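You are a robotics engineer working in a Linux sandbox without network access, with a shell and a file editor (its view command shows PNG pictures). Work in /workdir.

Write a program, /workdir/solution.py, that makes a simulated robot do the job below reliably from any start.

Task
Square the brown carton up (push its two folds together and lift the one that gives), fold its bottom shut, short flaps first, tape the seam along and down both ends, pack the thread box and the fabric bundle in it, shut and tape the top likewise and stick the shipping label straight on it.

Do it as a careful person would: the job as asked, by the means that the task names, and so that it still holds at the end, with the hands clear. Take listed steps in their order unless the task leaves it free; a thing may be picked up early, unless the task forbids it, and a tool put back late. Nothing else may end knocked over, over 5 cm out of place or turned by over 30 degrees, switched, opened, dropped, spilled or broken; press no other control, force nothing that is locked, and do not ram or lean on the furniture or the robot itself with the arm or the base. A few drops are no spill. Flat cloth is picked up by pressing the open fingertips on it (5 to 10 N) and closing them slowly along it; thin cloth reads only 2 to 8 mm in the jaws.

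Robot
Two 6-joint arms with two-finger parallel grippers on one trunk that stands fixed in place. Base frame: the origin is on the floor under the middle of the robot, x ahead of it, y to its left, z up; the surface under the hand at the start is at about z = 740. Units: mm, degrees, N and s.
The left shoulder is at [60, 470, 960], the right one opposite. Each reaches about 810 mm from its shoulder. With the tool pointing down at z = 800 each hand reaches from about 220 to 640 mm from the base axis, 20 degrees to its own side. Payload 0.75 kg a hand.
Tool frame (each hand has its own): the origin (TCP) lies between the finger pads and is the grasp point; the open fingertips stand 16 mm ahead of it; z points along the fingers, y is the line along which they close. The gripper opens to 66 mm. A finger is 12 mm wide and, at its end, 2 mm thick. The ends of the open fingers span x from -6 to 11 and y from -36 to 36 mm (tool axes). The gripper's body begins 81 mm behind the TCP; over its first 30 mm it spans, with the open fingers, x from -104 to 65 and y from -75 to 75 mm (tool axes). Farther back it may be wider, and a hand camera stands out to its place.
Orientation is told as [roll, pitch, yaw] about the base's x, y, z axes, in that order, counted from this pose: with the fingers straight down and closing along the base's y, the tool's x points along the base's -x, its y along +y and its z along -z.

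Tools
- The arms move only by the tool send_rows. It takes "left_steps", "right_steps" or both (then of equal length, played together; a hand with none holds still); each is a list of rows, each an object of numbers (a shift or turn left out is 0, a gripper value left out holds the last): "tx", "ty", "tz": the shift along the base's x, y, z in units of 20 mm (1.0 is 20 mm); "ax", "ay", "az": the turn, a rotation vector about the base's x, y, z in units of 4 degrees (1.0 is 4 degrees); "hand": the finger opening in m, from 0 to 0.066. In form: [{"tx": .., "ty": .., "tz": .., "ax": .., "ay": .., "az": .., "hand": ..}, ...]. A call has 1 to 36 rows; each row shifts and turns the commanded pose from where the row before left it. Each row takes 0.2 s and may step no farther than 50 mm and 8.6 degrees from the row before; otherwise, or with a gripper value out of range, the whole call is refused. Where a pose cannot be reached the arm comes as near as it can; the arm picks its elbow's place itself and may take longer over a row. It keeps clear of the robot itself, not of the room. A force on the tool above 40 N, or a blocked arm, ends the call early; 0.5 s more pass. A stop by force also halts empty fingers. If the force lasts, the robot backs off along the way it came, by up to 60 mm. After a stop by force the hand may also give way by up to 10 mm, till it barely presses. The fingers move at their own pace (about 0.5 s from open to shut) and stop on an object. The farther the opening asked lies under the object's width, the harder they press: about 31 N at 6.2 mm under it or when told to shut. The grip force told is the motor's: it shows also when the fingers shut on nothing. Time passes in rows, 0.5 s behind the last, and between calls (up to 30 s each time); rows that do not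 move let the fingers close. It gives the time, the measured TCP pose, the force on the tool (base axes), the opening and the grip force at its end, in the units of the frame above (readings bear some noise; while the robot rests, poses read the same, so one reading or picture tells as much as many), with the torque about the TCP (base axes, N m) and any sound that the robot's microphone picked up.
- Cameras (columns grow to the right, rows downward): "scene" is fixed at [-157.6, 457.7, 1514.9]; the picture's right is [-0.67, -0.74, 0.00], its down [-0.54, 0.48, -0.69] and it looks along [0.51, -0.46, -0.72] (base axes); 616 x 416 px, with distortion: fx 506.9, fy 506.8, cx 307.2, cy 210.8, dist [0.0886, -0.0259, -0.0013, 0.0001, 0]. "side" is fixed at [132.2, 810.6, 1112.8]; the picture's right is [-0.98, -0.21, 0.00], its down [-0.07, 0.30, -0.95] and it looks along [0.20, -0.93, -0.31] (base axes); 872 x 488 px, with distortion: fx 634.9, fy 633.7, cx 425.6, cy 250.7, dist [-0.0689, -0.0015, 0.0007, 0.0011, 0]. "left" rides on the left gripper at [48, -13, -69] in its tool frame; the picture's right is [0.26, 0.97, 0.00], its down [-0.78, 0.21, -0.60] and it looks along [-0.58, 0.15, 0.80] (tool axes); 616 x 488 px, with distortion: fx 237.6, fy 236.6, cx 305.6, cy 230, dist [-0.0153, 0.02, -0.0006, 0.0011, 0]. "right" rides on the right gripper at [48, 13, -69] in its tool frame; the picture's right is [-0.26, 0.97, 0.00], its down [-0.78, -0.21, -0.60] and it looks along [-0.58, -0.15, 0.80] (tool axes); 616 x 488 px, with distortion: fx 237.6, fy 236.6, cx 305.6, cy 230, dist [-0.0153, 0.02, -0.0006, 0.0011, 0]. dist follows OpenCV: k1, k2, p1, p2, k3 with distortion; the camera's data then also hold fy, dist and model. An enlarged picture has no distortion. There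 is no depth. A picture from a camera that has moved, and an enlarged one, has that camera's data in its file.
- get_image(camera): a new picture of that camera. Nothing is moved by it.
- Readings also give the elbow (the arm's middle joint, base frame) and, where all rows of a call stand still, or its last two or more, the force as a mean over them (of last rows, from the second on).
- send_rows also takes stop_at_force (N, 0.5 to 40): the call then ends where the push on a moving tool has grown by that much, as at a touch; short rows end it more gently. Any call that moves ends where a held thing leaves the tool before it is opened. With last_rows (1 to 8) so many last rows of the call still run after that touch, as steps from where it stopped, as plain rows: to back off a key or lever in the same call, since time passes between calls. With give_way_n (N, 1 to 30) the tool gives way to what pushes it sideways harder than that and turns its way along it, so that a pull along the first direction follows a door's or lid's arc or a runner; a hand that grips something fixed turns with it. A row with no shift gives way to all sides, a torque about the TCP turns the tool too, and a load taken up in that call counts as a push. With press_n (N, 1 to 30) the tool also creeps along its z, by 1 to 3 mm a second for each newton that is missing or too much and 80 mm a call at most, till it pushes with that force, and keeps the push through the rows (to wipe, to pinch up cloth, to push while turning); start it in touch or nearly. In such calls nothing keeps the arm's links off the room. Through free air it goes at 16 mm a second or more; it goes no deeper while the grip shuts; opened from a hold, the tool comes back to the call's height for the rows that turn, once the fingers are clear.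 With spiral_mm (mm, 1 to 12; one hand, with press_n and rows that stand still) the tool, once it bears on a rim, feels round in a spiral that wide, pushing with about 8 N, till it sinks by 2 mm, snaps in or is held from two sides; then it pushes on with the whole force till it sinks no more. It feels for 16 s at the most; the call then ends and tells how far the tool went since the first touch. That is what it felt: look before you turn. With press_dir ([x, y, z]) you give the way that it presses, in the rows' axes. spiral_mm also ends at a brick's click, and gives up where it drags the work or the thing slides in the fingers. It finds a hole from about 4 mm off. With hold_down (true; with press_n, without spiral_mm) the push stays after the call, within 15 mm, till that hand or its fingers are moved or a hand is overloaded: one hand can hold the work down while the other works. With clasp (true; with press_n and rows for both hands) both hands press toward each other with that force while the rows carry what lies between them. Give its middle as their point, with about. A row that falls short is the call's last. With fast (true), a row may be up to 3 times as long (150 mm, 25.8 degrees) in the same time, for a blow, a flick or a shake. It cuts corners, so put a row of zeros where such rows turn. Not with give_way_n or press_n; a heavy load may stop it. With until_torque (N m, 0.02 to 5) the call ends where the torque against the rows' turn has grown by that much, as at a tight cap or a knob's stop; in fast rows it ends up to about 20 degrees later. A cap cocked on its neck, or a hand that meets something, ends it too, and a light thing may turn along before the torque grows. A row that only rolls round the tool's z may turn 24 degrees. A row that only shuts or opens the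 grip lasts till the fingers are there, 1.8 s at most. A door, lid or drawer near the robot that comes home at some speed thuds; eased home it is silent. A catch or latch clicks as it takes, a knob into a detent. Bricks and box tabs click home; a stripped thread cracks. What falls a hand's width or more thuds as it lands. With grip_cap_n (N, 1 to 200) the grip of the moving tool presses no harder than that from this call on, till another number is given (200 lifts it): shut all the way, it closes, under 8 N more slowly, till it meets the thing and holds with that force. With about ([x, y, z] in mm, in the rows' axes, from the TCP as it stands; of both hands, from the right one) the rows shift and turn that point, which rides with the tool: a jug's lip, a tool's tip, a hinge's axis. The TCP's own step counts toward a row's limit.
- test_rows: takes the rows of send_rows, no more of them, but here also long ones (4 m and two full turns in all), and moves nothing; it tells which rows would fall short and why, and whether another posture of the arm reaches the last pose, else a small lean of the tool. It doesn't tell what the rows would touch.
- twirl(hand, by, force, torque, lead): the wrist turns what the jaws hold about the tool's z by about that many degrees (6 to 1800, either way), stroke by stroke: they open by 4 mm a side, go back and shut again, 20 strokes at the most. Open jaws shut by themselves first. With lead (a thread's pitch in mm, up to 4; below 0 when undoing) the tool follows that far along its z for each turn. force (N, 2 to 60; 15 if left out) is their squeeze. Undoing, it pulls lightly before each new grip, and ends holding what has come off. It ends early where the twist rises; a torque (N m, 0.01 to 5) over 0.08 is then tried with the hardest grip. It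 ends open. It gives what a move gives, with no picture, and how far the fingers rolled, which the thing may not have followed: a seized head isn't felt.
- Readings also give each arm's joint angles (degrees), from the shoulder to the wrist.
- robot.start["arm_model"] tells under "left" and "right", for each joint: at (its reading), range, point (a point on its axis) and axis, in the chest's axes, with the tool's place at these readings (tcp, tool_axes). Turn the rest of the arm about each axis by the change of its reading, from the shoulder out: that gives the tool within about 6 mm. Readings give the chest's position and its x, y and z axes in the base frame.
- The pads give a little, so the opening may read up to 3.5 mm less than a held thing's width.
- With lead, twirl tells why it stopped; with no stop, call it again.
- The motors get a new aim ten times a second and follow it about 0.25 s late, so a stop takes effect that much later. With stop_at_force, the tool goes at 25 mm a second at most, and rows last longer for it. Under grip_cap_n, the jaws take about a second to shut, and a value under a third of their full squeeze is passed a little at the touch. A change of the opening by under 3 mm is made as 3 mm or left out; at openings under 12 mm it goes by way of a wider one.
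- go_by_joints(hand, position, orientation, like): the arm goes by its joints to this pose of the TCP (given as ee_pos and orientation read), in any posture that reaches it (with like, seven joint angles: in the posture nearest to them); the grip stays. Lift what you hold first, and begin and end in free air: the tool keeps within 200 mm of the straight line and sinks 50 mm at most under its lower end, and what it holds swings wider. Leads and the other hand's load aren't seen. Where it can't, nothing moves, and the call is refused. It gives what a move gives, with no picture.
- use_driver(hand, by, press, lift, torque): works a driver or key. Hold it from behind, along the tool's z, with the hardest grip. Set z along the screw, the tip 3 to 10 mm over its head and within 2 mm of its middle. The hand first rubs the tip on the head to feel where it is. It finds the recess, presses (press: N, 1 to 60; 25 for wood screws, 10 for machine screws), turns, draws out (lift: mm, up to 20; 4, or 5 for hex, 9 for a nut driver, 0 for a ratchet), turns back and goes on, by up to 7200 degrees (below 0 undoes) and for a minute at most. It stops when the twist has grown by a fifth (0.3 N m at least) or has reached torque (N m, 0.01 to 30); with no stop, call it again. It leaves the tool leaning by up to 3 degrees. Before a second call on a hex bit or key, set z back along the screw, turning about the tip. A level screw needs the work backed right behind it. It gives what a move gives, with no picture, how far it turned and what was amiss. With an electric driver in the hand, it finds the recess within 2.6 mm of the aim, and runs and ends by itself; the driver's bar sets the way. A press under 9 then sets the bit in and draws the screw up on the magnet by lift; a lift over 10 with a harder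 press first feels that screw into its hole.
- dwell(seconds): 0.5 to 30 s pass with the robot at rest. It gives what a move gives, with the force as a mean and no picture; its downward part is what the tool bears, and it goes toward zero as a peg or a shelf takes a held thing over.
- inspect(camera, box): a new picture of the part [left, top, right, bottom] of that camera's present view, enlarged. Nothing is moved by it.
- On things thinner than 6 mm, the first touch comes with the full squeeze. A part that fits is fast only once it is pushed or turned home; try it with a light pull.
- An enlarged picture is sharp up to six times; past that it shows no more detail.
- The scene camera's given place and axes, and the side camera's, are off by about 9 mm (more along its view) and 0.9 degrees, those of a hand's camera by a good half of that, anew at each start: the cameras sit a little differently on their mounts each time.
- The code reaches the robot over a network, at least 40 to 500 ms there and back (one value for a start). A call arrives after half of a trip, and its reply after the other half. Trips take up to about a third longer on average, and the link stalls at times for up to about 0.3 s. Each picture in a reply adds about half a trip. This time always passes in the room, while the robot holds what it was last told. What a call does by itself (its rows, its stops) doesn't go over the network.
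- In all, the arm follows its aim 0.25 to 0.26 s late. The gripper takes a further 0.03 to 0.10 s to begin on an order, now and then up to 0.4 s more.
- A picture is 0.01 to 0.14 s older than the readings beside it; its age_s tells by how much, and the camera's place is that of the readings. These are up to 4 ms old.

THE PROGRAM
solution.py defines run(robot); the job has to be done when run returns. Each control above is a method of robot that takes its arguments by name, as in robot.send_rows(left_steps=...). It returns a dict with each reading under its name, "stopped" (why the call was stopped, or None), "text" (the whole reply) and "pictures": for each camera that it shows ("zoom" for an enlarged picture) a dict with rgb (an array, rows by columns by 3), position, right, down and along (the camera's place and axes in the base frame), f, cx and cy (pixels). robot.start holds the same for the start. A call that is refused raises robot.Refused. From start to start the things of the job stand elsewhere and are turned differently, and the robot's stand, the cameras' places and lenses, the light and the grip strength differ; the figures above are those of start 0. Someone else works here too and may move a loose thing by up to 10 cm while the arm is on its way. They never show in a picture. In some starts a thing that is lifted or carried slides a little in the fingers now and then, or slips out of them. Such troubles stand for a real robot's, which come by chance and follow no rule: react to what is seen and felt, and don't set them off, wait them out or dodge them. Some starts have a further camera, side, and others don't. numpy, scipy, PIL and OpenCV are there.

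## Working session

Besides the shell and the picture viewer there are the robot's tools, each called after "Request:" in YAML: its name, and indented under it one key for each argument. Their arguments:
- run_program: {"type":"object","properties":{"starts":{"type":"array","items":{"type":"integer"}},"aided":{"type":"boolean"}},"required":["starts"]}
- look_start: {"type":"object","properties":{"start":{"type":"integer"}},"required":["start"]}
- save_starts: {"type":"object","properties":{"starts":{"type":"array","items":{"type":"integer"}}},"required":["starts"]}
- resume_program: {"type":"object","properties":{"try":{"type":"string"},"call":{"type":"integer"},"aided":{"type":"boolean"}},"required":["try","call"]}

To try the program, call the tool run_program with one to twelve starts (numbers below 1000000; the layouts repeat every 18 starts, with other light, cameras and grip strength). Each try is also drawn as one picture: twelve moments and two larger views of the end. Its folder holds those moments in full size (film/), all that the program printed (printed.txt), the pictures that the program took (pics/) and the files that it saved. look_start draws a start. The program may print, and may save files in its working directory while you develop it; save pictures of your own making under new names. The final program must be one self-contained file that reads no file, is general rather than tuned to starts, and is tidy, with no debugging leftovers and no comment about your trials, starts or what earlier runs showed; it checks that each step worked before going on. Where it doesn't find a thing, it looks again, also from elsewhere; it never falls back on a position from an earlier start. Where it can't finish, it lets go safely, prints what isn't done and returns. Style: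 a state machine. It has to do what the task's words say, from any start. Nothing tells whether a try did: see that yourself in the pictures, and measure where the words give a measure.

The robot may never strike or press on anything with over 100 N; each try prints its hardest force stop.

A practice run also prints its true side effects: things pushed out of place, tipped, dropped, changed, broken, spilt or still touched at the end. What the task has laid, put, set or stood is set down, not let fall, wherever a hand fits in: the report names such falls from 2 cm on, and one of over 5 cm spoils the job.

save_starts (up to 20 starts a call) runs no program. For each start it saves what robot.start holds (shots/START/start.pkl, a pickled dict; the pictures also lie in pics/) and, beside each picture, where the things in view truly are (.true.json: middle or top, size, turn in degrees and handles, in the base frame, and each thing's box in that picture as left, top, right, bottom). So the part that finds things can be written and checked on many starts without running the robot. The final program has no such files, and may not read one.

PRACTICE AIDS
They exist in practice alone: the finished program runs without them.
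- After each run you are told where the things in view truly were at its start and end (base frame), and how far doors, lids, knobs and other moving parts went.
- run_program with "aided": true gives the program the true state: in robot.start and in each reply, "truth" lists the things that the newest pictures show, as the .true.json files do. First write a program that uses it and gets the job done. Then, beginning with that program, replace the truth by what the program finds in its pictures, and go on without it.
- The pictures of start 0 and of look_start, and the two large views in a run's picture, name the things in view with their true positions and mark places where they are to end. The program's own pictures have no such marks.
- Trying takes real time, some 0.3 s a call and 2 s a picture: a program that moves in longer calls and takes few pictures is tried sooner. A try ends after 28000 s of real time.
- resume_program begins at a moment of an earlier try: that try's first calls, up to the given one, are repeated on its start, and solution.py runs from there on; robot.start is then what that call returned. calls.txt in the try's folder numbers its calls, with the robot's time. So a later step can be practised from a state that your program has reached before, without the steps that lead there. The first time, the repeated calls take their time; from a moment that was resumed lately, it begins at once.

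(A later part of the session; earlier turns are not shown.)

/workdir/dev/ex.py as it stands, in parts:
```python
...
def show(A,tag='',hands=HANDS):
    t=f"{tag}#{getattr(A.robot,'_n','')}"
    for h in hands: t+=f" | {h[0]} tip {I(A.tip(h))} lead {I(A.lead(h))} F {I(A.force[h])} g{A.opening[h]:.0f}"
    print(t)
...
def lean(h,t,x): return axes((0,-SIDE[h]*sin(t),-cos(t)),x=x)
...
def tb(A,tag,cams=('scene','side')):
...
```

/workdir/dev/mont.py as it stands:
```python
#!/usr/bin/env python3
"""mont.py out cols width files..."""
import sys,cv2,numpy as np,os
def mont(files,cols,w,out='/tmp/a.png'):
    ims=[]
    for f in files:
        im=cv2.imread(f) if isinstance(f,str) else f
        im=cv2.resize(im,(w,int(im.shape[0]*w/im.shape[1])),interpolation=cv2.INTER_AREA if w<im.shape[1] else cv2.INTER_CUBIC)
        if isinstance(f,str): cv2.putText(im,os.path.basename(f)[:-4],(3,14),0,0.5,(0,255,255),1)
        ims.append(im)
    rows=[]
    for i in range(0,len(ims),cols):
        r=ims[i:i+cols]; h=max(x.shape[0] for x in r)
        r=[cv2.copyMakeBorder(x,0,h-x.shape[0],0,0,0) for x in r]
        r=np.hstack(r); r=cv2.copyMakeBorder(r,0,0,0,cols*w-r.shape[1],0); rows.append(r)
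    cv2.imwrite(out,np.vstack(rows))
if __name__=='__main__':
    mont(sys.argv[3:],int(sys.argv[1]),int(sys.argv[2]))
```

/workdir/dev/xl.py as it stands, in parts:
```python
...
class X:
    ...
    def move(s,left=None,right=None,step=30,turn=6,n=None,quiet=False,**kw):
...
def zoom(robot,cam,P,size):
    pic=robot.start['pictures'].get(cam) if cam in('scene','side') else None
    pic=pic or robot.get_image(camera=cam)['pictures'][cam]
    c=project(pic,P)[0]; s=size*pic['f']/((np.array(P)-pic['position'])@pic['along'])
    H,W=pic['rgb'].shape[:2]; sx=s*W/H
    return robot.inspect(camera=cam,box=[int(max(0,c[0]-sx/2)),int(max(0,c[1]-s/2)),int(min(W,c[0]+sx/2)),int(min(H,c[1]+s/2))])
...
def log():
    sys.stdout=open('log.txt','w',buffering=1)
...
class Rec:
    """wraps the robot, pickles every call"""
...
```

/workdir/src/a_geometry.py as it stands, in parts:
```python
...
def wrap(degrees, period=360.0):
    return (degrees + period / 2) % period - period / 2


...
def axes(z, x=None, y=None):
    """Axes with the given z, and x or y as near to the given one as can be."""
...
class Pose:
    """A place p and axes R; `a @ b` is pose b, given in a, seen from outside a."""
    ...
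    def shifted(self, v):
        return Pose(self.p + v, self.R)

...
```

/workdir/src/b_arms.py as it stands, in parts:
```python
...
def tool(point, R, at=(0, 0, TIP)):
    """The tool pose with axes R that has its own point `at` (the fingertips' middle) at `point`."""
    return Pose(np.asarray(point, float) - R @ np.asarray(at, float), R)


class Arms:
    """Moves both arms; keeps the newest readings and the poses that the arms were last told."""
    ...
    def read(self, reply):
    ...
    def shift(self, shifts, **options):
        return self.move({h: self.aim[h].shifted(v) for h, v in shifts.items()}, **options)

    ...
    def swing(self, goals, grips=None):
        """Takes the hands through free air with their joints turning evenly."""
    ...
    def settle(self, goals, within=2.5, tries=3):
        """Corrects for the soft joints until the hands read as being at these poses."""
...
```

```bash
cd /workdir; cat src/a_geometry.py src/b_arms.py dev/ex.py dev/xl.py
```

```text
import cv2
import numpy as np
from scipy.spatial.transform import Rotation

# ---------------------------------------------------------------- geometry

EX, EY, EZ = np.eye(3)
DOWN = np.diag([-1.0, 1.0, -1.0])  # tool axes with the fingers straight down
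TABLE = 740.0
HANDS = ("left", "right")
SIDE = {"left": 1.0, "right": -1.0}


def vec(*v):
    return np.array(v, float)


def unit(v):
    return np.asarray(v, float) / np.linalg.norm(v)


def sin(degrees):
    return np.sin(np.radians(degrees))


def cos(degrees):
    return np.cos(np.radians(degrees))


def wrap(degrees, period=360.0):
    return (degrees + period / 2) % period - period / 2


def turn(v):
    """Rotation matrix of a rotation vector in degrees."""
    angle = np.linalg.norm(v)
    if angle < 1e-12:
        return np.eye(3)
    x, y, z = np.asarray(v, float) / angle
    k = np.array([[0, -z, y], [z, 0, -x], [-y, x, 0]])
    return np.eye(3) + sin(angle) * k + (1 - cos(angle)) * k @ k


def turn_of(matrix):
    """Rotation vector, in degrees, of a rotation matrix."""
    return np.degrees(Rotation.from_matrix(matrix).as_rotvec())


def rx(a):
    return turn((a, 0, 0))


def ry(a):
    return turn((0, a, 0))


def rz(a):
    return turn((0, 0, a))


def axes(z, x=None, y=None):
    """Axes with the given z, and x or y as near to the given one as can be."""
    z = unit(z)
    if x is None:
        x = np.cross(y, z)
    x = unit(x - z * (z @ x))
    return np.column_stack([x, np.cross(z, x), z])


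def heading(v):
    return float(np.degrees(np.arctan2(v[1], v[0])))


class Pose:
    """A place p and axes R; `a @ b` is pose b, given in a, seen from outside a."""

    def __init__(self, p=(0, 0, 0), R=None):
        self.p = np.array(p, float)
        self.R = np.eye(3) if R is None else np.array(R, float)

    def __matmul__(self, other):
        return Pose(self.p + self.R @ other.p, self.R @ other.R)

    def __call__(self, points):
        return self.p + np.asarray(points, float) @ self.R.T

    def inv(self):
        return Pose(-self.R.T @ self.p, self.R.T)

    def shifted(self, v):
        return Pose(self.p + v, self.R)

    def turned(self, v, about=None):
        about = self.p if about is None else about
        return Pose(about + turn(v) @ (self.p - about), turn(v) @ self.R)

    def toward(self, other, share):
        spin = turn(share * turn_of(other.R @ self.R.T))
        return Pose(self.p + share * (other.p - self.p), spin @ self.R)

    def gap(self, other):
        """Distance and angle to another pose."""
        return np.linalg.norm(other.p - self.p), np.linalg.norm(turn_of(other.R @ self.R.T))

    @property
    def yaw(self):
        return heading(self.R[:, 0])


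def flat_pose(x, y, yaw, z=TABLE):
    return Pose((x, y, z), rz(yaw))


def block(low, high):
    """The eight corners of a box."""
    return np.array([(x, y, z) for x in (low[0], high[0]) for y in (low[1], high[1])
                     for z in (low[2], high[2])], float)


def drum(x, y, radius, bottom, top, sides=20):
    """Corners of a prism that stands for an upright cylinder."""
    a = np.arange(sides) * 360.0 / sides
    return np.array([(x + radius * cos(b), y + radius * sin(b), z) for b in a for z in (bottom, top)])


# ---------------------------------------------------------------- arms

TIP = 16.0        # fingertips ahead of the TCP
WIDE = 66.0       # widest opening
FOREARM, WRIST = 300.0, 199.7
UPPER_ARM = vec(60, 0, 300)
LINK_TO_TOOL = np.array([[0, 0, 1.0], [0, 1, 0], [-1, 0, 0]])
JOINT_RANGE = np.array([[-175, 175], [-104, 70], [2, 178], [-175, 175], [-105, 126], [-175, 175.0]])


class Trouble(Exception):
    """A step went wrong in a way that its state cannot mend."""


def shoulder(hand):
    return vec(60, 470 * SIDE[hand], 960)


def forward(hand, q):
    """Tool pose at the joint angles q."""
    s = -SIDE[hand]
    upper = rz(s * q[0]) @ ry(q[1])
    fore = upper @ ry(q[2] - 90)
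    link = fore @ rx(s * q[3]) @ ry(q[4]) @ rx(s * q[5])
    p = shoulder(hand) + upper @ UPPER_ARM + fore[:, 0] * FOREARM + link[:, 0] * WRIST
    return Pose(p, link @ LINK_TO_TOOL)


def inverse(hand, pose):
    """Joint angles for a tool pose (elbow up, wrist bent down), or None out of reach."""
    s = -SIDE[hand]
    link = pose.R @ LINK_TO_TOOL.T
    wrist = pose.p - WRIST * link[:, 0] - shoulder(hand)
    out, span, upper = np.hypot(*wrist[:2]), np.linalg.norm(wrist), np.linalg.norm(UPPER_ARM)
    bend = (upper ** 2 + span ** 2 - FOREARM ** 2) / (2 * upper * span)
    if abs(bend) > 1:
        return None
    rise = np.degrees(np.arctan2(wrist[2], out) + np.arccos(bend))
    lean = 90 - rise - np.degrees(np.arctan2(UPPER_ARM[0], UPPER_ARM[2]))
    pitch = -heading((out - upper * cos(rise), wrist[2] - upper * sin(rise)))
    m = (rz(heading(wrist)) @ ry(pitch)).T @ link
    return vec(s * heading(wrist), lean, pitch - lean + 90, s * heading((-m[2, 0], m[1, 0])),
               np.degrees(np.arccos(np.clip(m[0, 0], -1, 1))), s * heading((m[0, 2], m[0, 1])))


def ease(hand, pose):
    """Degrees to spare at the tightest joint, a stretched arm and a straight wrist included."""
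    q = inverse(hand, pose)
    if q is None:
        return -90.0
    return float(min((q - JOINT_RANGE[:, 0]).min(), (JOINT_RANGE[:, 1] - q).min(), q[4] - 8, q[2] - 18))


def tool(point, R, at=(0, 0, TIP)):
    """The tool pose with axes R that has its own point `at` (the fingertips' middle) at `point`."""
    return Pose(np.asarray(point, float) - R @ np.asarray(at, float), R)


class Arms:
    """Moves both arms; keeps the newest readings and the poses that the arms were last told."""

    def __init__(self, robot):
        self.robot = robot
        self.at, self.force, self.opening, self.joints = {}, {}, {}, {}
        self.read(robot.start)
        self.aim = dict(self.at)

    def read(self, reply):
        self.reply = reply
        for hand in HANDS:
            angles = Rotation.from_euler("xyz", reply[hand + "_orientation"], degrees=True)
            self.at[hand] = Pose(reply[hand + "_ee_pos"], angles.as_matrix() @ DOWN)
            self.force[hand] = vec(*reply[hand + "_ft_force"])
            self.opening[hand] = reply[hand + "_grip_width"]
            self.joints[hand] = np.delete(reply[hand + "_joint angles"], 2)

    def tip(self, hand):
        return self.at[hand]((0, 0, TIP))

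    def play(self, paths, grips=None, **options):
        """Runs one row for each pose of the paths. Returns whether all rows ran."""
        grips = grips or {}
        count = len(next(iter(paths.values())))
        for first in range(0, count, 36):
            steps = {}
            for hand, path in paths.items():
                rows = steps[hand + "_steps"] = []
                for pose in path[first:first + 36]:
                    before, self.aim[hand] = self.aim[hand], pose
                    step = np.r_[(pose.p - before.p) / 20, turn_of(pose.R @ before.R.T) / 4]
                    rows.append(dict(zip(("tx", "ty", "tz", "ax", "ay", "az"), step.tolist())))
                    if hand in grips:
                        rows[-1]["hand"] = float(np.clip(grips[hand], 0, WIDE)) / 1000
            self.read(self.robot.send_rows(**steps, **options))
            if self.reply["stopped"] or any("out of reach" in key for key in self.reply):
                self.aim = dict(self.at)
                return False
        return True

    def move(self, goals, step=25.0, spin=6.0, rows=1, grips=None, **options):
        """Takes the hands together, on straight lines, through their poses (one or a list each)."""
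        goals = {h: g if isinstance(g, list) else [g] for h, g in goals.items()}
        paths = {h: [self.aim[h]] for h in goals}
        for leg in zip(*goals.values()):
            gaps = [paths[h][-1].gap(g) for h, g in zip(goals, leg)]
            count = int(np.ceil(max([rows] + [max(d / step, a / spin) for d, a in gaps])))
            for h, goal in zip(goals, leg):
                start = paths[h][-1]
                paths[h] += [start.toward(goal, (i + 1) / count) for i in range(count)]
        return self.play({h: p[1:] for h, p in paths.items()}, grips, **options)

    def shift(self, shifts, **options):
        return self.move({h: self.aim[h].shifted(v) for h, v in shifts.items()}, **options)

    def grip(self, grips, rows=4, **options):
        return self.move({h: self.aim[h] for h in grips}, rows=rows, grips=grips, **options)

    def swing(self, goals, grips=None):
        """Takes the hands through free air with their joints turning evenly."""
        ends = {h: (inverse(h, self.aim[h]), inverse(h, g)) for h, g in goals.items()}
        if any(a is None or b is None for a, b in ends.values()):
            return self.move(goals, grips=grips)
        count = 1
        for h, (a, b) in ends.items():
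            probe = [forward(h, a + (b - a) * i / 12) for i in range(13)]
            gaps = np.array([p.gap(q) for p, q in zip(probe, probe[1:])]).max(0) * 12
            count = max(count, int(np.ceil(max(gaps[0] / 38, gaps[1] / 7.5))))
        return self.play({h: [forward(h, a + (b - a) * (i + 1) / count) for i in range(count)]
                          for h, (a, b) in ends.items()}, grips)

    def settle(self, goals, within=2.5, tries=3):
        """Corrects for the soft joints until the hands read as being at these poses."""
        for _ in range(tries):
            better = {}
            for h, goal in goals.items():
                miss, twist = goal.p - self.at[h].p, turn_of(goal.R @ self.at[h].R.T)
                if np.linalg.norm(miss) > within or np.linalg.norm(twist) > 0.6 * within:
                    lead = np.clip(self.aim[h].p + miss - goal.p, -28, 28)
                    better[h] = Pose(goal.p + lead, turn(0.7 * twist) @ self.aim[h].R)
            if not better or not self.move(better, rows=2):
                return

    def lead(self, hand):
        """How far the told place lies from the one that is read."""
        return self.aim[hand].p - self.at[hand].p
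"""experiment helpers on top of src/"""
import sys,glob,os,pickle,time
sys.path.insert(0,'/workdir/dev')
for f in sorted(glob.glob('/workdir/src/*.py')): exec(compile(open(f).read(),f,'exec'))
import xl
from xl import Rec,log,zoom,brief
np.set_printoptions(precision=1,suppress=True,linewidth=170)
def I(v): return ' '.join(str(int(round(x))) for x in np.ravel(v))
def show(A,tag='',hands=HANDS):
    t=f"{tag}#{getattr(A.robot,'_n','')}"
    for h in hands: t+=f" | {h[0]} tip {I(A.tip(h))} lead {I(A.lead(h))} F {I(A.force[h])} g{A.opening[h]:.0f}"
    print(t)
def truth(A,tag='',cams=('side',),extra=()):
    T={}
    for c in cams:
        for t in A.robot.get_image(camera=c).get('truth',[]): T[t['name']]=t
    brief({'truth':list(T.values())},'   T '+tag)
    for n,t in T.items():
        if any(e in n for e in extra): print('     ',{k:v for k,v in t.items() if k not in('box','shut_open','moves')})
    return T
def startno(): return int(os.getcwd().split('start')[-1])
def wall(T):
    for n in('left wall','right wall'):
        if 'brown carton '+n in T: return T['brown carton '+n]['now']
    return 180-T['brown carton back wall']['now']
def lean(h,t,x): return axes((0,-SIDE[h]*sin(t),-cos(t)),x=x)
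def tube(T):
    """carton pose from truth: x along long side (left wall +), y front->back, z to the top flaps; skew"""
    g=lambda n: vec(*T['brown carton'+n]['centre']) if 'brown carton'+n in T else None
    f,b,l,r=g(''),g(' back wall'),g(' left wall'),g(' right wall')
    c=(f+b)/2 if f is not None and b is not None else (l+r)/2
    y=unit(b-f) if f is not None and b is not None else None
    x=unit(l-r) if l is not None and r is not None else unit(l-c) if l is not None else unit(c-r)
    z=unit(np.cross(x,y)); return Pose(c,axes(z,x=x))
def tb(A,tag,cams=('scene','side')):
    T={}
    for c in cams:
        for t in A.robot.get_image(camera=c).get('truth',[]): T[t['name']]=t
    s=' '.join(''.join(w[0] for w in n.replace('back','k').split()[2:])+f"={t['now']:.0f}" for n,t in sorted(T.items()) if n.startswith('brown carton') and 'now' in t and (abs(t['now'])>1.5))
    try: B=tube(T); print('   T',tag,'c',I(B.p),'x',I(100*B.R[:,0]),'z',I(100*B.R[:,2]),s); T['B']=B
    except Exception as e: print('   T',tag,s,'nopose')
    return T
"""exploration helpers (dev only)"""
import numpy as np, cv2, json
from scipy.spatial.transform import Rotation as Rot
np.set_printoptions(precision=1,suppress=True,linewidth=160)
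R0=np.diag([-1.,1,-1])
def rpy2R(o): return Rot.from_euler('xyz',o,degrees=True).as_matrix()@R0
def R2rpy(R): return Rot.from_matrix(R@R0).as_euler('xyz',degrees=True)
def rv(v): return Rot.from_rotvec(np.radians(np.array(v,float))).as_matrix()
def unit(v): v=np.array(v,float); return v/np.linalg.norm(v)
def frame(z,y=None,x=None):
    z=unit(z)
    if y is not None:
        y=np.array(y,float); y=unit(y-z*(y@z)); x=np.cross(y,z)
    else:
        x=np.array(x,float); x=unit(x-z*(x@z)); y=np.cross(z,x)
    return np.c_[x,y,z]
class X:
    def __init__(s,robot,cmd=None):
        s.r=robot; s.last=robot.start
        s.cmd={h:[np.array(s.last[h+'_ee_pos'],float),rpy2R(s.last[h+'_orientation'])] for h in('left','right')}
        if cmd: s.cmd=cmd
    def pose(s,h): return np.array(s.last[h+'_ee_pos'],float),rpy2R(s.last[h+'_orientation'])
    def show(s,tag=''):
        o=s.last
        for h in('left','right'):
            print(tag,h[0],'t',o.get('t'),'p',o[h+'_ee_pos'],'cmd',s.cmd[h][0],'o',o[h+'_orientation'],R2rpy(s.cmd[h][1]),'F',o[h+'_ft_force'],'g',o[h+'_grip_width'],o[h+'_grasp_force'],o['stopped'] or '')
    def rows(s,h,p,R,n,hand=None):
        p0,Ra=s.cmd[h]
        p=p0 if p is None else np.array(p,float); R=Ra if R is None else R
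        d=(p-p0)/n/20; w=np.degrees(Rot.from_matrix(R@Ra.T).as_rotvec())/n/4
        row=dict(tx=d[0],ty=d[1],tz=d[2],ax=w[0],ay=w[1],az=w[2])
        row={k:float(v) for k,v in row.items()}
        if hand is not None: row['hand']=hand/1000
        s.cmd[h]=[p,R]
        return [dict(row) for _ in range(n)]
    def need(s,h,p,R,step,turn):
        p0,Ra=s.cmd[h]
        a=0 if p is None else np.linalg.norm(np.array(p)-p0)/step
        b=0 if R is None else np.degrees(Rot.from_matrix(R@Ra.T).magnitude())/turn
        return max(1,int(np.ceil(max(a,b))))
    def move(s,left=None,right=None,step=30,turn=6,n=None,quiet=False,**kw):
        t={h:(tuple(v)+(None,None))[:3] for h,v in(('left',left),('right',right)) if v is not None}
        n=n or max(s.need(h,v[0],v[1],step,turn) for h,v in t.items())
        rows={h:s.rows(h,v[0],v[1],n,v[2]) for h,v in t.items()}
        for i in range(0,n,36):
            s.last=s.r.send_rows(**{h+'_steps':v[i:i+36] for h,v in rows.items()},**kw)
            if s.last['stopped']: break
        if not quiet: s.show()
        return s.last
    def truth(s,cam='scene',names=None):
        o=s.r.get_image(camera=cam)
        for t in o.get('truth',[]):
            if names is None or any(n in t['name'] for n in names):
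                print('   T',t['name'].replace('brown carton','C'),{k:v for k,v in t.items() if k in('centre','top','yaw','tilt','now','pivot')})
        return o
def project(pic,P):
    d=np.atleast_2d(np.array(P,float))-pic['position']
    u=d@pic['right']/(d@pic['along']); v=d@pic['down']/(d@pic['along'])
    if 'dist' in pic:
        k1,k2,p1,p2,k3=pic['dist']; r2=u*u+v*v; g=1+k1*r2+k2*r2*r2+k3*r2**3
        u,v=u*g+2*p1*u*v+p2*(r2+2*u*u), v*g+p1*(r2+2*v*v)+2*p2*u*v
    return np.c_[pic['f']*u+pic['cx'],pic.get('fy',pic['f'])*v+pic['cy']]
def zoom(robot,cam,P,size):
    pic=robot.start['pictures'].get(cam) if cam in('scene','side') else None
    pic=pic or robot.get_image(camera=cam)['pictures'][cam]
    c=project(pic,P)[0]; s=size*pic['f']/((np.array(P)-pic['position'])@pic['along'])
    H,W=pic['rgb'].shape[:2]; sx=s*W/H
    return robot.inspect(camera=cam,box=[int(max(0,c[0]-sx/2)),int(max(0,c[1]-s/2)),int(min(W,c[0]+sx/2)),int(min(H,c[1]+s/2))])
import sys
def log():
    sys.stdout=open('log.txt','w',buffering=1)
def tip2tcp(tip,R): return np.array(tip,float)-16*R[:,2]
def brief(o,tag=''):
    s=tag
    for t in o.get('truth',[]):
        n=t['name']
        if n=='brown carton': s+=f" C{t['centre']} yaw{t['yaw']} tilt{t['tilt']}"
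        elif n.startswith('brown carton') and 'now' in t: s+=' '+''.join(w[0] for w in n.split()[2:])+('K' if 'back' in n else '')+f"={t['now']:.0f}"
    print(s)
import pickle
class Rec:
    """wraps the robot, pickles every call"""
    def __init__(s,r):
        s._r=r; s.start=r.start; s.Refused=r.Refused; s._f=open('calls.pkl','wb'); s._n=0
        s._put('start',{},r.start)
    def _put(s,name,kw,o):
        c={k:v for k,v in o.items() if k!='pictures'}
        c['pictures']={k:{a:b for a,b in p.items() if a!='rgb'} for k,p in o.get('pictures',{}).items()}
        pickle.dump((name,kw,c),s._f); s._f.flush()
    def __getattr__(s,name):
        def f(**kw):
            o=getattr(s._r,name)(**kw); s._n+=1; s._put(name,kw,o)
            w=[str(o.get('stopped'))[:90]]*bool(o.get('stopped'))+[k[:12]+str(v)[:80] for k,v in o.items() if 'out of reach' in k or 'sound' in k or 'heard' in k]
            if w: print('  !!',s._n,w)
            return o
        return f
def load(d):
    out=[]; f=open(d+'/calls.pkl','rb')
    while True:
        try: out.append(pickle.load(f))
        except EOFError: return out
def _show(s,tag=''):
    o=s.last; t=f"{tag}#{getattr(s.r,'_n','')}"
    for h in('left','right'):
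        p=np.array(o[h+'_ee_pos'])
        t+=f" {h[0]} {np.round(p).astype(int)} e{np.round(p-s.cmd[h][0]).astype(int)} F{np.round(o[h+'_ft_force']).astype(int)} g{o[h+'_grip_width']:.0f}"
    print(' '.join(t.split()),o['stopped'] or '',[ (k,v) for k,v in o.items() if 'reach' in k or 'sound' in k or 'heard' in k] or '')
X.show=_show
def _rel(s,left=None,right=None,n=None,step=10,**kw):
    """relative move: (shift, rotvec deg, hand)"""
    t={}
    for h,v in(('left',left),('right',right)):
        if v is None: continue
        v=(tuple(v)+(None,None))[:3]
        t[h]=(s.cmd[h][0]+np.array(v[0] if v[0] is not None else [0,0,0.]), rv(v[1])@s.cmd[h][1] if v[1] is not None else None, v[2])
    return s.move(**t,n=n,step=step,**kw)
X.rel=_rel
def _sync(s,h=None):
    for k in([h] if h else('left','right')): s.cmd[k]=list(s.pose(k))
X.sync=_sync
def loadpic(f):
    p=json.load(open(f[:-4]+'.json'))
    for k in('position','right','down','along','dist'):
        if k in p: p[k]=np.array(p[k],float)
    p['rgb']=cv2.imread(f)[:,:,::-1].copy(); return p
def rectify(pic,o,ex,ey,xr,yr,res=0.4,grid=20):
    xs=np.arange(xr[0],xr[1],res); ys=np.arange(yr[1],yr[0],-res)
    Xg,Yg=np.meshgrid(xs,ys); P=np.array(o)+Xg[...,None]*np.array(ex)+Yg[...,None]*np.array(ey)
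    uv=project(pic,P.reshape(-1,3)).reshape(Xg.shape+(2,)).astype(np.float32)
    im=cv2.remap(pic['rgb'][:,:,::-1].copy(),uv[...,0],uv[...,1],cv2.INTER_CUBIC)
    if grid:
        ov=im.copy()
        for v in range(int(np.ceil(xr[0]/grid)*grid),int(xr[1]),grid):
            c=int((v-xr[0])/res); cv2.line(ov,(c,0),(c,im.shape[0]),(255,255,0),1); cv2.putText(im,str(v),(c+1,10),0,0.35,(0,255,255),1)
        for v in range(int(np.ceil(yr[0]/grid)*grid),int(yr[1]),grid):
            c=int((yr[1]-v)/res); cv2.line(ov,(0,c),(im.shape[1],c),(255,255,0),1); cv2.putText(im,str(v),(1,c-1),0,0.35,(0,255,255),1)
        im=cv2.addWeighted(im,0.75,ov,0.25,0)
    return im
```

View /workdir/start0/pics/000_scene.png

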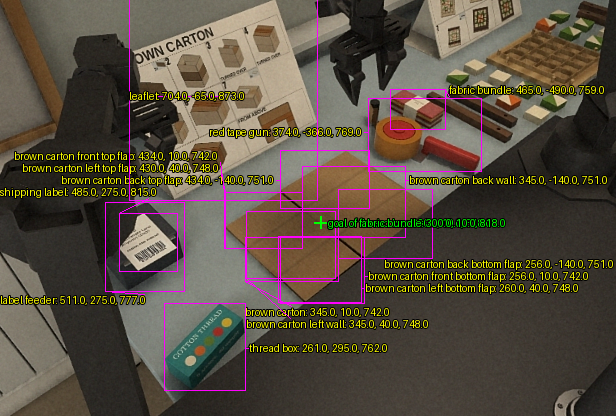

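```bash
cd /workdir; ls runs/034_start0 runs/034_start0/pics | head -50; tail -22 runs/034_start0/calls.txt; cat runs/034_start0/log.txt; cat runs/015_start0/solution.py
```

```text
runs/034_start0:
calls.pkl
calls.txt
film
film.png
log.txt
pics
printed.txt
solution.py

runs/034_start0/pics:
180_scene.json
180_scene.png
181_side.json
181_side.png
184_scene.json
184_scene.png
188_scene.json
188_scene.png
189_side.json
189_side.png
201_scene.json
201_scene.png
206_scene.json
206_scene.png
207_scene.json
207_scene.png
208_zoom.json
208_zoom.png
150 267.7 s send_rows
151 267.8 s get_image
152 267.9 s get_image
153 269.0 s send_rows
154 274.4 s send_rows
155 276.0 s send_rows
156 277.0 s send_rows
157 278.1 s send_rows
158 279.1 s send_rows
159 280.7 s send_rows
160 281.7 s send_rows
161 282.6 s send_rows
162 289.6 s send_rows
163 289.7 s get_image
164 291.4 s send_rows
165 292.4 s send_rows
166 293.4 s send_rows
167 294.4 s send_rows
168 294.4 s get_image
169 294.6 s get_image
170 294.7 s inspect
171 297.9 s send_rows
   T start c 419 -32 874 x -100 3 -1 z 1 -7 -100 kbf=-4 kw=93 fbf=-17 lbf=78 lw=87 rbf=80 rw=87
bent#4 | l tip 393 54 960 lead -1 0 3 F 0 -1 5 g2 | r tip 437 -141 931 lead -1 0 3 F 2 4 2 g3
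   T  c 419 -30 868 x -100 4 0 z 0 -2 -100 kbf=-6 kw=93 fbf=-75 lbf=78 lw=87 rbf=80 rw=87
   T free c 417 -32 866 x -100 5 0 z 0 0 -100 kw=93 fbf=-31 lbf=78 lw=87 rbf=80 rw=87
[33, 35, 50, 40] [27, 28, 36]
above#16 | l tip 365 75 970 lead -1 -5 7 F -3 10 0 g0 | r tip 417 -21 952 lead -2 2 10 F 7 8 3 g20
in gap#19 | l tip 365 75 970 lead -1 -4 7 F -2 7 0 g0 | r tip 416 -22 913 lead 0 5 8 F -13 -12 -4 g20
spread#20 | l tip 366 74 971 lead -1 -3 6 F -1 4 1 g0 | r tip 418 -16 937 lead -1 0 -16 F -7 -5 13 g61
   T  c 417 -28 866 x -100 5 0 z 0 0 -100 ktf=3 kw=93 fbf=-31 ftf=-3 lbf=60 lw=87 rbf=60 rw=87
down#25 | l tip 366 74 971 lead -1 -3 6 F -2 3 1 g0 | r tip 418 -19 931 lead -2 -6 -41 F -12 -11 24 g55
   T  c 417 -30 866 x -100 4 0 z 0 0 -100 kw=93 fbf=-31 lbf=66 lw=87 rbf=65 rw=87
  !! 29 ['stopped in row 13 (right hand): the force on the tool passed its limit at 44 N (the readin']
import sys; sys.path.insert(0,'/workdir/dev')
from xl import *; from kin import *
import time
def gunframe(psi,yaw=0):
    return rv([0,0,yaw])@rv([0,psi,0])@np.array([[0,0,-1],[1,0,0],[0,-1,0.]]).T
ROLLER=np.array([141.5,-50.5,0])
def run(robot):
    log(); robot=Rec(robot); t0=time.time()
    x=X(robot); print(x.last['right_grasp_force'])
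    Tg=rv([0,-35,0])@R0; pg=np.array([-57,-17,3.])
    def at(P,psi):
        G=gunframe(psi); return (np.array(P)+G@(pg-ROLLER),G@Tg)
    x.rel(left=([0,0,60],),right=([0,0,60],)); x.move(left=([260,200,1000],))
    x.move(right=at([440,-150,850],-10),step=15,turn=5); print(x.last['right_joint angles'])
    x.truth('side',['gun'])
    x.move(right=at([440,-150,745],-10),step=8)
    zoom(robot,'side',[420,-150,780],120)
    x.truth('side',['gun'])
    x.rel(right=([0,0,0],),n=8,press_n=10,press_dir=[0,0,-1])
    x.rel(right=([-60,0,0],),n=12,press_n=10,press_dir=[0,0,-1])
    zoom(robot,'side',[400,-150,780],120)
    x.rel(right=([-50,0,0],),n=12,press_n=10,press_dir=[0,0,-1])
    zoom(robot,'side',[400,-150,780],120); zoom(robot,'scene',[400,-150,780],200)
    x.truth('side',['gun'])
    x.rel(right=([0,0,70],),step=8)
    zoom(robot,'side',[370,-150,780],120); zoom(robot,'scene',[400,-150,780],200)
    print(time.time()-t0)
```

```bash
cd /workdir; cat > solution.py <<'E'
exec(open('/workdir/dev/ex.py').read())
def run(robot):
    log(); robot=Rec(robot); A=Arms(robot)
    def frame(tag,cams=('scene',)):
        T=tb(A,tag,cams); return T,Pose(T['B'].p+(0,0,50.5),rz(wrap(T['B'].yaw,180)))
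    T,B=frame('start',('scene','side'))
    A.shift({h:(0,SIDE[h]*20,30) for h in HANDS})
    def gap(z,x=0): return B@tool((x,12,z),lean('right',22,-EY))
    def Lr(out): return rx(-out)@axes((sin(45),0,-cos(45)),x=(1,0,0))
    def fb(a,r=55,out=25): return B@tool((-55,75-r*sin(a)+4.5*cos(a),r*cos(a)+4.5*sin(a)),Lr(out))
    g={'right':gap(95).shifted((0,-25,0)),'left':fb(0).shifted((0,60,60))}; A.swing(g,grips={'right':66,'left':0})
    for x in (0,6,-6,11,-11):
        g={'right':gap(35,x)}; A.move(g,step=15); A.settle(g); show(A,f'above {x}',['right'])
        if x==0: zoom(robot,'right',B((0,12,10)),200)
        for d in (30,15,12):
            A.shift({'right':(0,0,-d)},step=6); show(A,'down',['right']); tb(A,'',('scene',))
        zoom(robot,'scene',B((0,0,0)),250)
        A.shift({'right':(0,0,70)},step=12); T,B=frame('up')
E
```

```text
(no output)
```

Request:
resume_program:
  try: "034_start0"
  call: 152
  aided: true

```text
start 0: the program ran to its end; ended at 323 s after 71 calls; force stops 0; side effects: none; picture: runs/035_start0/film.png
truly, at the start (base frame, mm): brown carton middle [345.0, 10.0, 742.0], turned -90.0 degrees; thread box middle [261.0, 295.0, 762.0], turned -78.0 degrees; brown carton inside top [300.0, 10.0, 818.0], turned -90.0 degrees; fabric bundle middle [465.0, -490.0, 759.0], turned 2.0 degrees; shipping label middle [485.0, 275.0, 815.0], turned -90.0 degrees; label feeder middle [511.0, 275.0, 777.0], turned -90.0 degrees; brown carton back wall middle [345.0, -140.0, 751.0], turned to 178.0 degrees (shut 90.0, open 0.0); brown carton back bottom flap middle [256.0, -140.0, 751.0], turned to 0.0 degrees (shut 90.0, open 0.0); brown carton back top flap middle [434.0, -140.0, 751.0], turned to 0.0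 degrees (shut 90.0, open 0.0); brown carton left top flap middle [430.0, 40.0, 748.0], turned to 0.0 degrees (shut 90.0, open 0.0); brown carton front bottom flap middle [256.0, 10.0, 742.0], turned to 0.0 degrees (shut 90.0, open 0.0); brown carton left wall middle [345.0, 40.0, 748.0], turned to 2.0 degrees (shut 90.0, open 0.0); brown carton front top flap middle [434.0, 10.0, 742.0], turned to 0.0 degrees (shut 90.0, open 0.0); brown carton left bottom flap middle [260.0, 40.0, 748.0], turned to 0.0 degrees (shut 90.0, open 0.0); red tape gun middle [374.0, -366.0, 769.0], turned 10.0 degrees; leaflet middle [704.0, -65.0, 873.0], turned -90.0 degrees
truly, at the end (base frame, mm): brown carton middle [401.0, -113.0, 866.0], turned -3.0 degrees; thread box middle [261.0, 295.0, 762.0], turned -78.0 degrees; brown carton inside top [404.0, -36.0, 911.0], turned -3.0 degrees; fabric bundle middle [465.0, -490.0, 759.0], turned 2.0 degrees; shipping label middle [485.0, 275.0, 815.0], turned -90.0 degrees; brown carton back bottom flap middle [414.0, 41.0, 955.0], turned to -1.2 degrees (shut 90.0, open 0.0); brown carton left bottom flap middle [339.0, -35.0, 912.0], turned to 92.3 degrees (shut 90.0, open 0.0); brown carton right bottom flap middle [477.0, -38.0, 920.0], turned to 79.6 degrees (shut 90.0, open 0.0); brown carton front bottom flap middle [400.0, -133.0, 950.0], turned to -31.0 degrees (shut 90.0, open 0.0); brown carton back wall middle [414.0, 40.0, 866.0], turned to 92.6 degrees (shut 90.0, open 0.0); brown carton left wall middle [301.0, -31.0, 866.0], turned to 87.4 degrees (shut 90.0, open 0.0); brown carton right wall middle [514.0, -41.0, 866.0], turned to 87.4 degrees (shut 90.0, open 0.0); brown carton back top flap middle [414.0, 40.0,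 778.0], turned to 0.3 degrees (shut 90.0, open 0.0); brown carton front top flap middle [401.0, -113.0, 778.0], turned to 0.4 degrees (shut 90.0, open 0.0); brown carton left top flap middle [301.0, -31.0, 782.0], turned to -0.0 degrees (shut 90.0, open 0.0); brown carton right top flap middle [514.0, -41.0, 782.0], turned to 0.0 degrees (shut 90.0, open 0.0)
truly, parts that move: brown carton back wall turns from 90 (shut) to 0 (open) degrees: 178 at the start, 92.6 to 178 on the way, 92.6 at the end; brown carton back bottom flap turns from 90 (shut) to 0 (open) degrees: 0 at the start, -6.3 to 0 on the way, -1.2 at the end; brown carton back top flap turns from 90 (shut) to 0 (open) degrees: 0 at the start, -1 to 1.3 on the way, 0.3 at the end; brown carton left top flap turns from 90 (shut) to 0 (open) degrees: 0 at the start, 0 to 0 on the way, -0 at the end; brown carton front bottom flap turns from 90 (shut) to 0 (open) degrees: 0 at the start, -75 to 0 on the way, -31 at the end; brown carton left wall turns from 90 (shut) to 0 (open) degrees: 2 at the start, 2 to 87.4 on the way, 87.4 at the end; brown carton front top flap turns from 90 (shut) to 0 (open) degrees: 0 at the start, 0 to 1.2 on the way, 0.4 at the end; brown carton left bottom flap turns from 90 (shut) to 0 (open) degrees: 0 at the start, 0 to 106.3 on the way, 92.3 at the end
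```

```bash
cd /workdir; cat runs/035_start0/log.txt; python3 dev/mont.py 3 600 runs/035_start0/pics/*zoom.png
```

```text
   T start c 417 -32 866 x -100 5 0 z 0 0 -100 kw=93 fbf=-31 lbf=78 lw=87 rbf=80 rw=87
above 0#6 | r tip 416 -19 952 lead -1 2 -24 F 2 3 5 g66
down#9 | r tip 417 -20 923 lead -2 2 -25 F 4 3 8 g66
   T  c 417 -32 866 x -100 5 0 z 0 0 -100 kw=93 fbf=-31 lbf=87 lw=87 rbf=87 rw=87
down#11 | r tip 417 -20 909 lead -2 2 -26 F 3 4 7 g66
   T  c 417 -32 866 x -100 5 0 z 0 0 -100 kw=93 fbf=-31 lbf=97 lw=87 rbf=98 rw=87
down#13 | r tip 418 -20 898 lead -3 2 -28 F 4 3 7 g66
   T  c 417 -32 866 x -100 5 0 z 0 0 -100 kw=93 fbf=-31 lbf=106 lw=87 rbf=106 rw=87
   T up c 416 -32 866 x -100 5 0 z 0 0 -100 kw=93 fbf=-31 lbf=78 lw=87 rbf=80 rw=87
above 6#22 | r tip 422 -20 950 lead -2 0 2 F 11 11 -1 g66
down#23 | r tip 422 -22 930 lead -2 2 -8 F 12 12 3 g66
   T  c 416 -32 866 x -100 5 0 z 0 0 -100 kw=93 fbf=-31 lbf=78 lw=87 rbf=81 rw=87
down#25 | r tip 422 -22 921 lead -2 2 -13 F 10 9 5 g65
   T  c 416 -32 866 x -100 4 0 z 0 0 -100 kw=93 fbf=-31 lbf=83 lw=87 rbf=88 rw=87
down#27 | r tip 422 -22 913 lead -2 2 -18 F 7 7 6 g66
   T  c 414 -32 866 x -100 4 0 z 0 0 -100 kw=93 fbf=-31 lbf=88 lw=87 rbf=94 rw=87
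   T up c 412 -34 866 x -100 4 0 z 0 0 -100 kw=93 fbf=-31 lbf=78 lw=87 rbf=80 rw=87
above -6#34 | r tip 407 -23 952 lead -2 1 -1 F 15 16 3 g66
down#35 | r tip 408 -24 930 lead -3 2 -9 F 12 12 2 g66
   T  c 412 -34 866 x -100 4 0 z 0 0 -100 kw=93 fbf=-31 lbf=81 lw=87 rbf=80 rw=87
down#37 | r tip 407 -24 921 lead -2 2 -15 F 8 8 3 g66
   T  c 412 -34 866 x -100 4 0 z 0 0 -100 kw=93 fbf=-31 lbf=88 lw=87 rbf=85 rw=87
down#39 | r tip 406 -23 913 lead -1 2 -20 F 6 5 5 g66
   T  c 412 -34 866 x -100 4 0 z 0 0 -100 kw=93 fbf=-31 lbf=95 lw=87 rbf=90 rw=87
   T up c 412 -34 866 x -100 4 0 z 0 0 -100 kw=93 fbf=-31 lbf=78 lw=87 rbf=80 rw=87
above 11#48 | r tip 421 -25 945 lead 0 3 -11 F -10 -11 -5 g66
down#49 | r tip 423 -23 927 lead -2 1 -23 F 5 4 6 g66
   T  c 412 -34 866 x -100 4 0 z 0 0 -100 kw=93 fbf=-31 lbf=78 lw=87 rbf=83 rw=87
down#51 | r tip 423 -23 915 lead -2 1 -25 F 3 3 7 g66
   T  c 412 -34 866 x -100 4 0 z 0 0 -100 kw=93 fbf=-31 lbf=78 lw=87 rbf=94 rw=87
down#53 | r tip 424 -23 904 lead -3 1 -27 F 4 3 7 g66
   T  c 411 -34 866 x -100 4 0 z 0 0 -100 kw=93 fbf=-31 lbf=86 lw=87 rbf=104 rw=87
   T up c 408 -36 866 x -100 5 0 z 0 0 -100 kw=93 fbf=-31 lbf=78 lw=87 rbf=80 rw=87
above -11#61 | r tip 398 -23 952 lead -3 0 -2 F 15 14 2 g66
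down#62 | r tip 397 -25 930 lead -2 2 -10 F 10 11 3 g66
   T  c 408 -36 866 x -100 5 0 z 0 0 -100 kw=93 fbf=-31 lbf=80 lw=87 rbf=80 rw=87
down#64 | r tip 398 -25 922 lead -2 2 -17 F 7 7 4 g66
   T  c 408 -36 866 x -100 5 0 z 0 0 -100 kw=93 fbf=-31 lbf=88 lw=87 rbf=80 rw=87
down#66 | r tip 398 -24 917 lead -2 1 -24 F 4 3 5 g66
   T  c 408 -36 866 x -100 5 0 z 0 0 -100 kw=93 fbf=-31 lbf=93 lw=87 rbf=80 rw=87
   T up c 408 -36 866 x -100 5 0 z 0 0 -100 kw=93 fbf=-31 lbf=92 lw=87 rbf=80 rw=87
```

View /tmp/a.png

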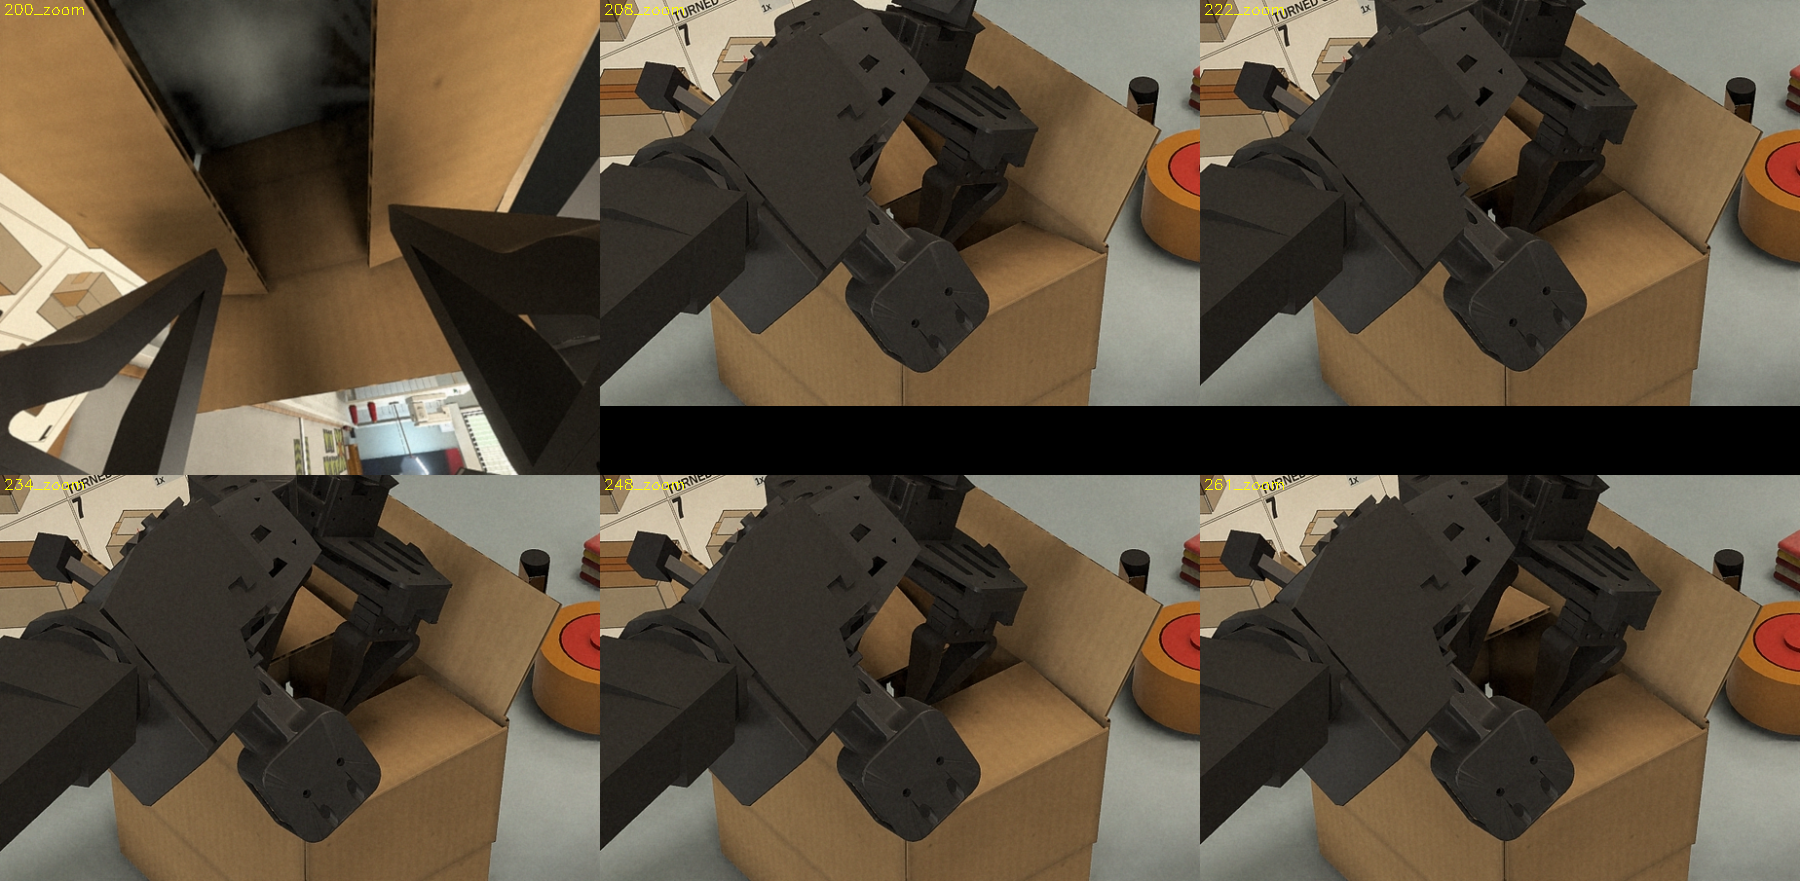

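```bash
cd /workdir
cat > solution.py <<'E'
exec(open('/workdir/dev/ex.py').read())
def run(robot):
    log(); robot=Rec(robot); A=Arms(robot)
    def frame(tag,cams=('scene',)):
        T=tb(A,tag,cams); return T,Pose(T['B'].p+(0,0,50.5),rz(wrap(T['B'].yaw,180)))
    T,B=frame('start',('scene','side')); c=T['B'].p
    A.shift({h:(0,SIDE[h]*20,30) for h in HANDS})
    def gap(z,x=0): return B@tool((x,12,z),lean('right',22,-EY))
    def Lr(out): return rx(-out)@axes((sin(45),0,-cos(45)),x=(1,0,0))
    def fb(a,r=55,out=25): return B@tool((-55,75-r*sin(a)+4.5*cos(a),r*cos(a)+4.5*sin(a)),Lr(out))
    def fa(a,r=55): return B@tool((35,-(75-r*sin(a)+3.5*cos(a)),r*cos(a)+3.5*sin(a)),lean('right',35,-EY),(-5,0,TIP))
    g={'right':gap(95).shifted((0,-25,0)),'left':fb(0).shifted((0,35,60))}; A.swing(g,grips={'right':66,'left':0})
    g={'right':gap(35),'left':fb(0).shifted((0,25,0))}; A.move(g,step=15); A.settle(g); show(A,'above')
    A.shift({'right':(0,0,-60)},step=6); A.settle({'right':gap(-20)},within=5); show(A,'down'); tb(A,'',('scene',))
    if not A.move({'left':[fb(a) for a in range(0,51,10)]},step=6): return
    show(A,'B 50'); T=tb(A,'',('scene',)); zoom(robot,'scene',c+(0,0,70),350)
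    if T['brown carton back bottom flap']['now']<30: return
    A.move({'right':[gap(20).shifted((0,-20,0)),gap(115).shifted((0,-45,0))]}); tb(A,'out',('scene',))
    A.move({'left':[fb(a).shifted((0,0,-4)) for a in range(60,91,10)]+[fb(90).shifted((0,0,-14))]},step=6); show(A,'B 90'); tb(A,'',('scene',))
    A.move({'right':[fa(-31).shifted((0,-25,60)),fa(-31).shifted((0,-25,0))]},grips={'right':40})
    if not A.move({'right':[fa(a).shifted((0,0,-4)) for a in range(-30,91,10)]+[fa(90).shifted((0,0,-14))]},step=8): return
    show(A,'A 90'); tb(A,'',('scene',)); zoom(robot,'scene',c+(0,0,70),350)
    hold=B@tool((-70,0,3.5),Lr(0),(-4,0,TIP))
    A.shift({'left':(0,0,20)},step=8); A.move({'left':hold.shifted((0,0,8))},grips={'left':66},step=6,spin=3); A.shift({'left':(0,0,-26)},step=8)
    A.shift({'right':(0,-30,60)}); show(A,'held'); tb(A,''); zoom(robot,'scene',c+(0,0,70),350)
E
```

```text
(no output)
```

Request:
resume_program:
  try: "034_start0"
  call: 152
  aided: true

```text
start 0: the program ran to its end; ended at 284 s after 12 calls; force stops 0; side effects: mo carton left bottom is still touched; mo carton back bottom is still touched; mo carton right bottom is still touched; picture: runs/036_start0/film.png
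truly, at the start (base frame, mm): brown carton middle [345.0, 10.0, 742.0], turned -90.0 degrees; thread box middle [261.0, 295.0, 762.0], turned -78.0 degrees; brown carton inside top [300.0, 10.0, 818.0], turned -90.0 degrees; fabric bundle middle [465.0, -490.0, 759.0], turned 2.0 degrees; shipping label middle [485.0, 275.0, 815.0], turned -90.0 degrees; label feeder middle [511.0, 275.0, 777.0], turned -90.0 degrees; brown carton back wall middle [345.0, -140.0, 751.0], turned to 178.0 degrees (shut 90.0, open 0.0); brown carton back bottom flap middle [256.0, -140.0, 751.0], turned to 0.0 degrees (shut 90.0, open 0.0); brown carton back top flap middle [434.0, -140.0, 751.0], turned to 0.0 degrees (shut 90.0, open 0.0); brown carton left top flap middle [430.0, 40.0, 748.0], turned to 0.0 degrees (shut 90.0, open 0.0); brown carton front bottom flap middle [256.0, 10.0, 742.0], turned to 0.0 degrees (shut 90.0, open 0.0); brown carton left wall middle [345.0, 40.0, 748.0], turned to 2.0 degrees (shut 90.0, open 0.0); brown carton front top flap middle [434.0, 10.0, 742.0], turned to 0.0 degrees (shut 90.0, open 0.0); brown carton left bottom flap middle [260.0, 40.0, 748.0], turned to 0.0 degrees (shut 90.0, open 0.0); red tape gun middle [374.0, -366.0, 769.0], turned 10.0 degrees; leaflet middle [704.0, -65.0, 873.0], turned -90.0 degrees
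truly, at the end (base frame, mm): brown carton middle [431.0, -129.0, 866.0], turned 8.0 degrees; thread box middle [261.0, 295.0, 762.0], turned -78.0 degrees; brown carton inside top [421.0, -53.0, 911.0], turned 8.0 degrees; fabric bundle middle [465.0, -490.0, 759.0], turned 2.0 degrees; shipping label middle [485.0, 275.0, 815.0], turned -90.0 degrees; brown carton back wall middle [417.0, 24.0, 866.0], turned to 92.7 degrees (shut 90.0, open 0.0); brown carton back bottom flap middle [418.0, 21.0, 955.0], turned to 5.0 degrees (shut 90.0, open 0.0); brown carton left bottom flap middle [354.0, -63.0, 899.0], turned to 111.8 degrees (shut 90.0, open 0.0); brown carton right bottom flap middle [493.0, -42.0, 904.0], turned to 104.3 degrees (shut 90.0, open 0.0); brown carton left wall middle [318.0, -67.0, 866.0], turned to 87.3 degrees (shut 90.0, open 0.0); brown carton right wall middle [530.0, -39.0, 866.0], turned to 87.3 degrees (shut 90.0, open 0.0); brown carton front bottom flap middle [434.0, -149.0, 950.0], turned to -31.1 degrees (shut 90.0, open 0.0); brown carton back top flap middle [417.0, 24.0, 778.0], turned to -0.5 degrees (shut 90.0, open 0.0); brown carton front top flap middle [431.0, -128.0, 778.0], turned to 1.7 degrees (shut 90.0, open 0.0); brown carton left top flap middle [318.0, -66.0, 782.0], turned to -0.0 degrees (shut 90.0, open 0.0); brown carton right top flap middle [530.0, -39.0, 782.0], turned to 0.0 degrees (shut 90.0, open 0.0)
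truly, parts that move: brown carton back wall turns from 90 (shut) to 0 (open) degrees: 178 at the start, 92.6 to 178 on the way, 92.7 at the end; brown carton back bottom flap turns from 90 (shut) to 0 (open) degrees: 0 at the start, -1.2 to 5 on the way, 5 at the end; brown carton back top flap turns from 90 (shut) to 0 (open) degrees: 0 at the start, -0.7 to 0 on the way, -0.5 at the end; brown carton left top flap turns from 90 (shut) to 0 (open) degrees: 0 at the start, 0 to 0 on the way, -0 at the end; brown carton front bottom flap turns from 90 (shut) to 0 (open) degrees: 0 at the start, -31.1 to 0 on the way, -31.1 at the end; brown carton left wall turns from 90 (shut) to 0 (open) degrees: 2 at the start, 2 to 87.4 on the way, 87.3 at the end; brown carton front top flap turns from 90 (shut) to 0 (open) degrees: 0 at the start, 0 to 1.7 on the way, 1.7 at the end; brown carton left bottom flap turns from 90 (shut) to 0 (open) degrees: 0 at the start, 0 to 111.8 on the way, 111.8 at the end
```

```bash
cd /workdir; cat runs/036_start0/log.txt; python3 dev/mont.py 3 600 runs/036_start0/pics/*zoom.png
```

```text
   T start c 417 -32 866 x -100 5 0 z 0 0 -100 kw=93 fbf=-31 lbf=78 lw=87 rbf=80 rw=87
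above#6 | l tip 365 73 971 lead 2 -1 -21 F -1 -2 5 g0 | r tip 417 -21 951 lead -1 2 -24 F 4 3 4 g66
down#7 | l tip 365 73 971 lead 1 -1 -20 F 0 -1 4 g0 | r tip 418 -20 895 lead -3 2 -27 F 4 3 8 g66
   T  c 417 -32 866 x -100 4 0 z 0 0 -100 kw=93 fbf=-31 lbf=108 lw=87 rbf=109 rw=87
B 50#9 | l tip 363 14 971 lead 1 -7 -16 F -5 14 0 g0 | r tip 418 -21 892 lead -2 2 -24 F -2 -3 5 g66
   T  c 424 -52 866 x -99 -13 0 z 0 0 -100 kbf=5 kw=93 fbf=-31 ftf=2 lbf=112 lw=87 rbf=104 rw=87
```

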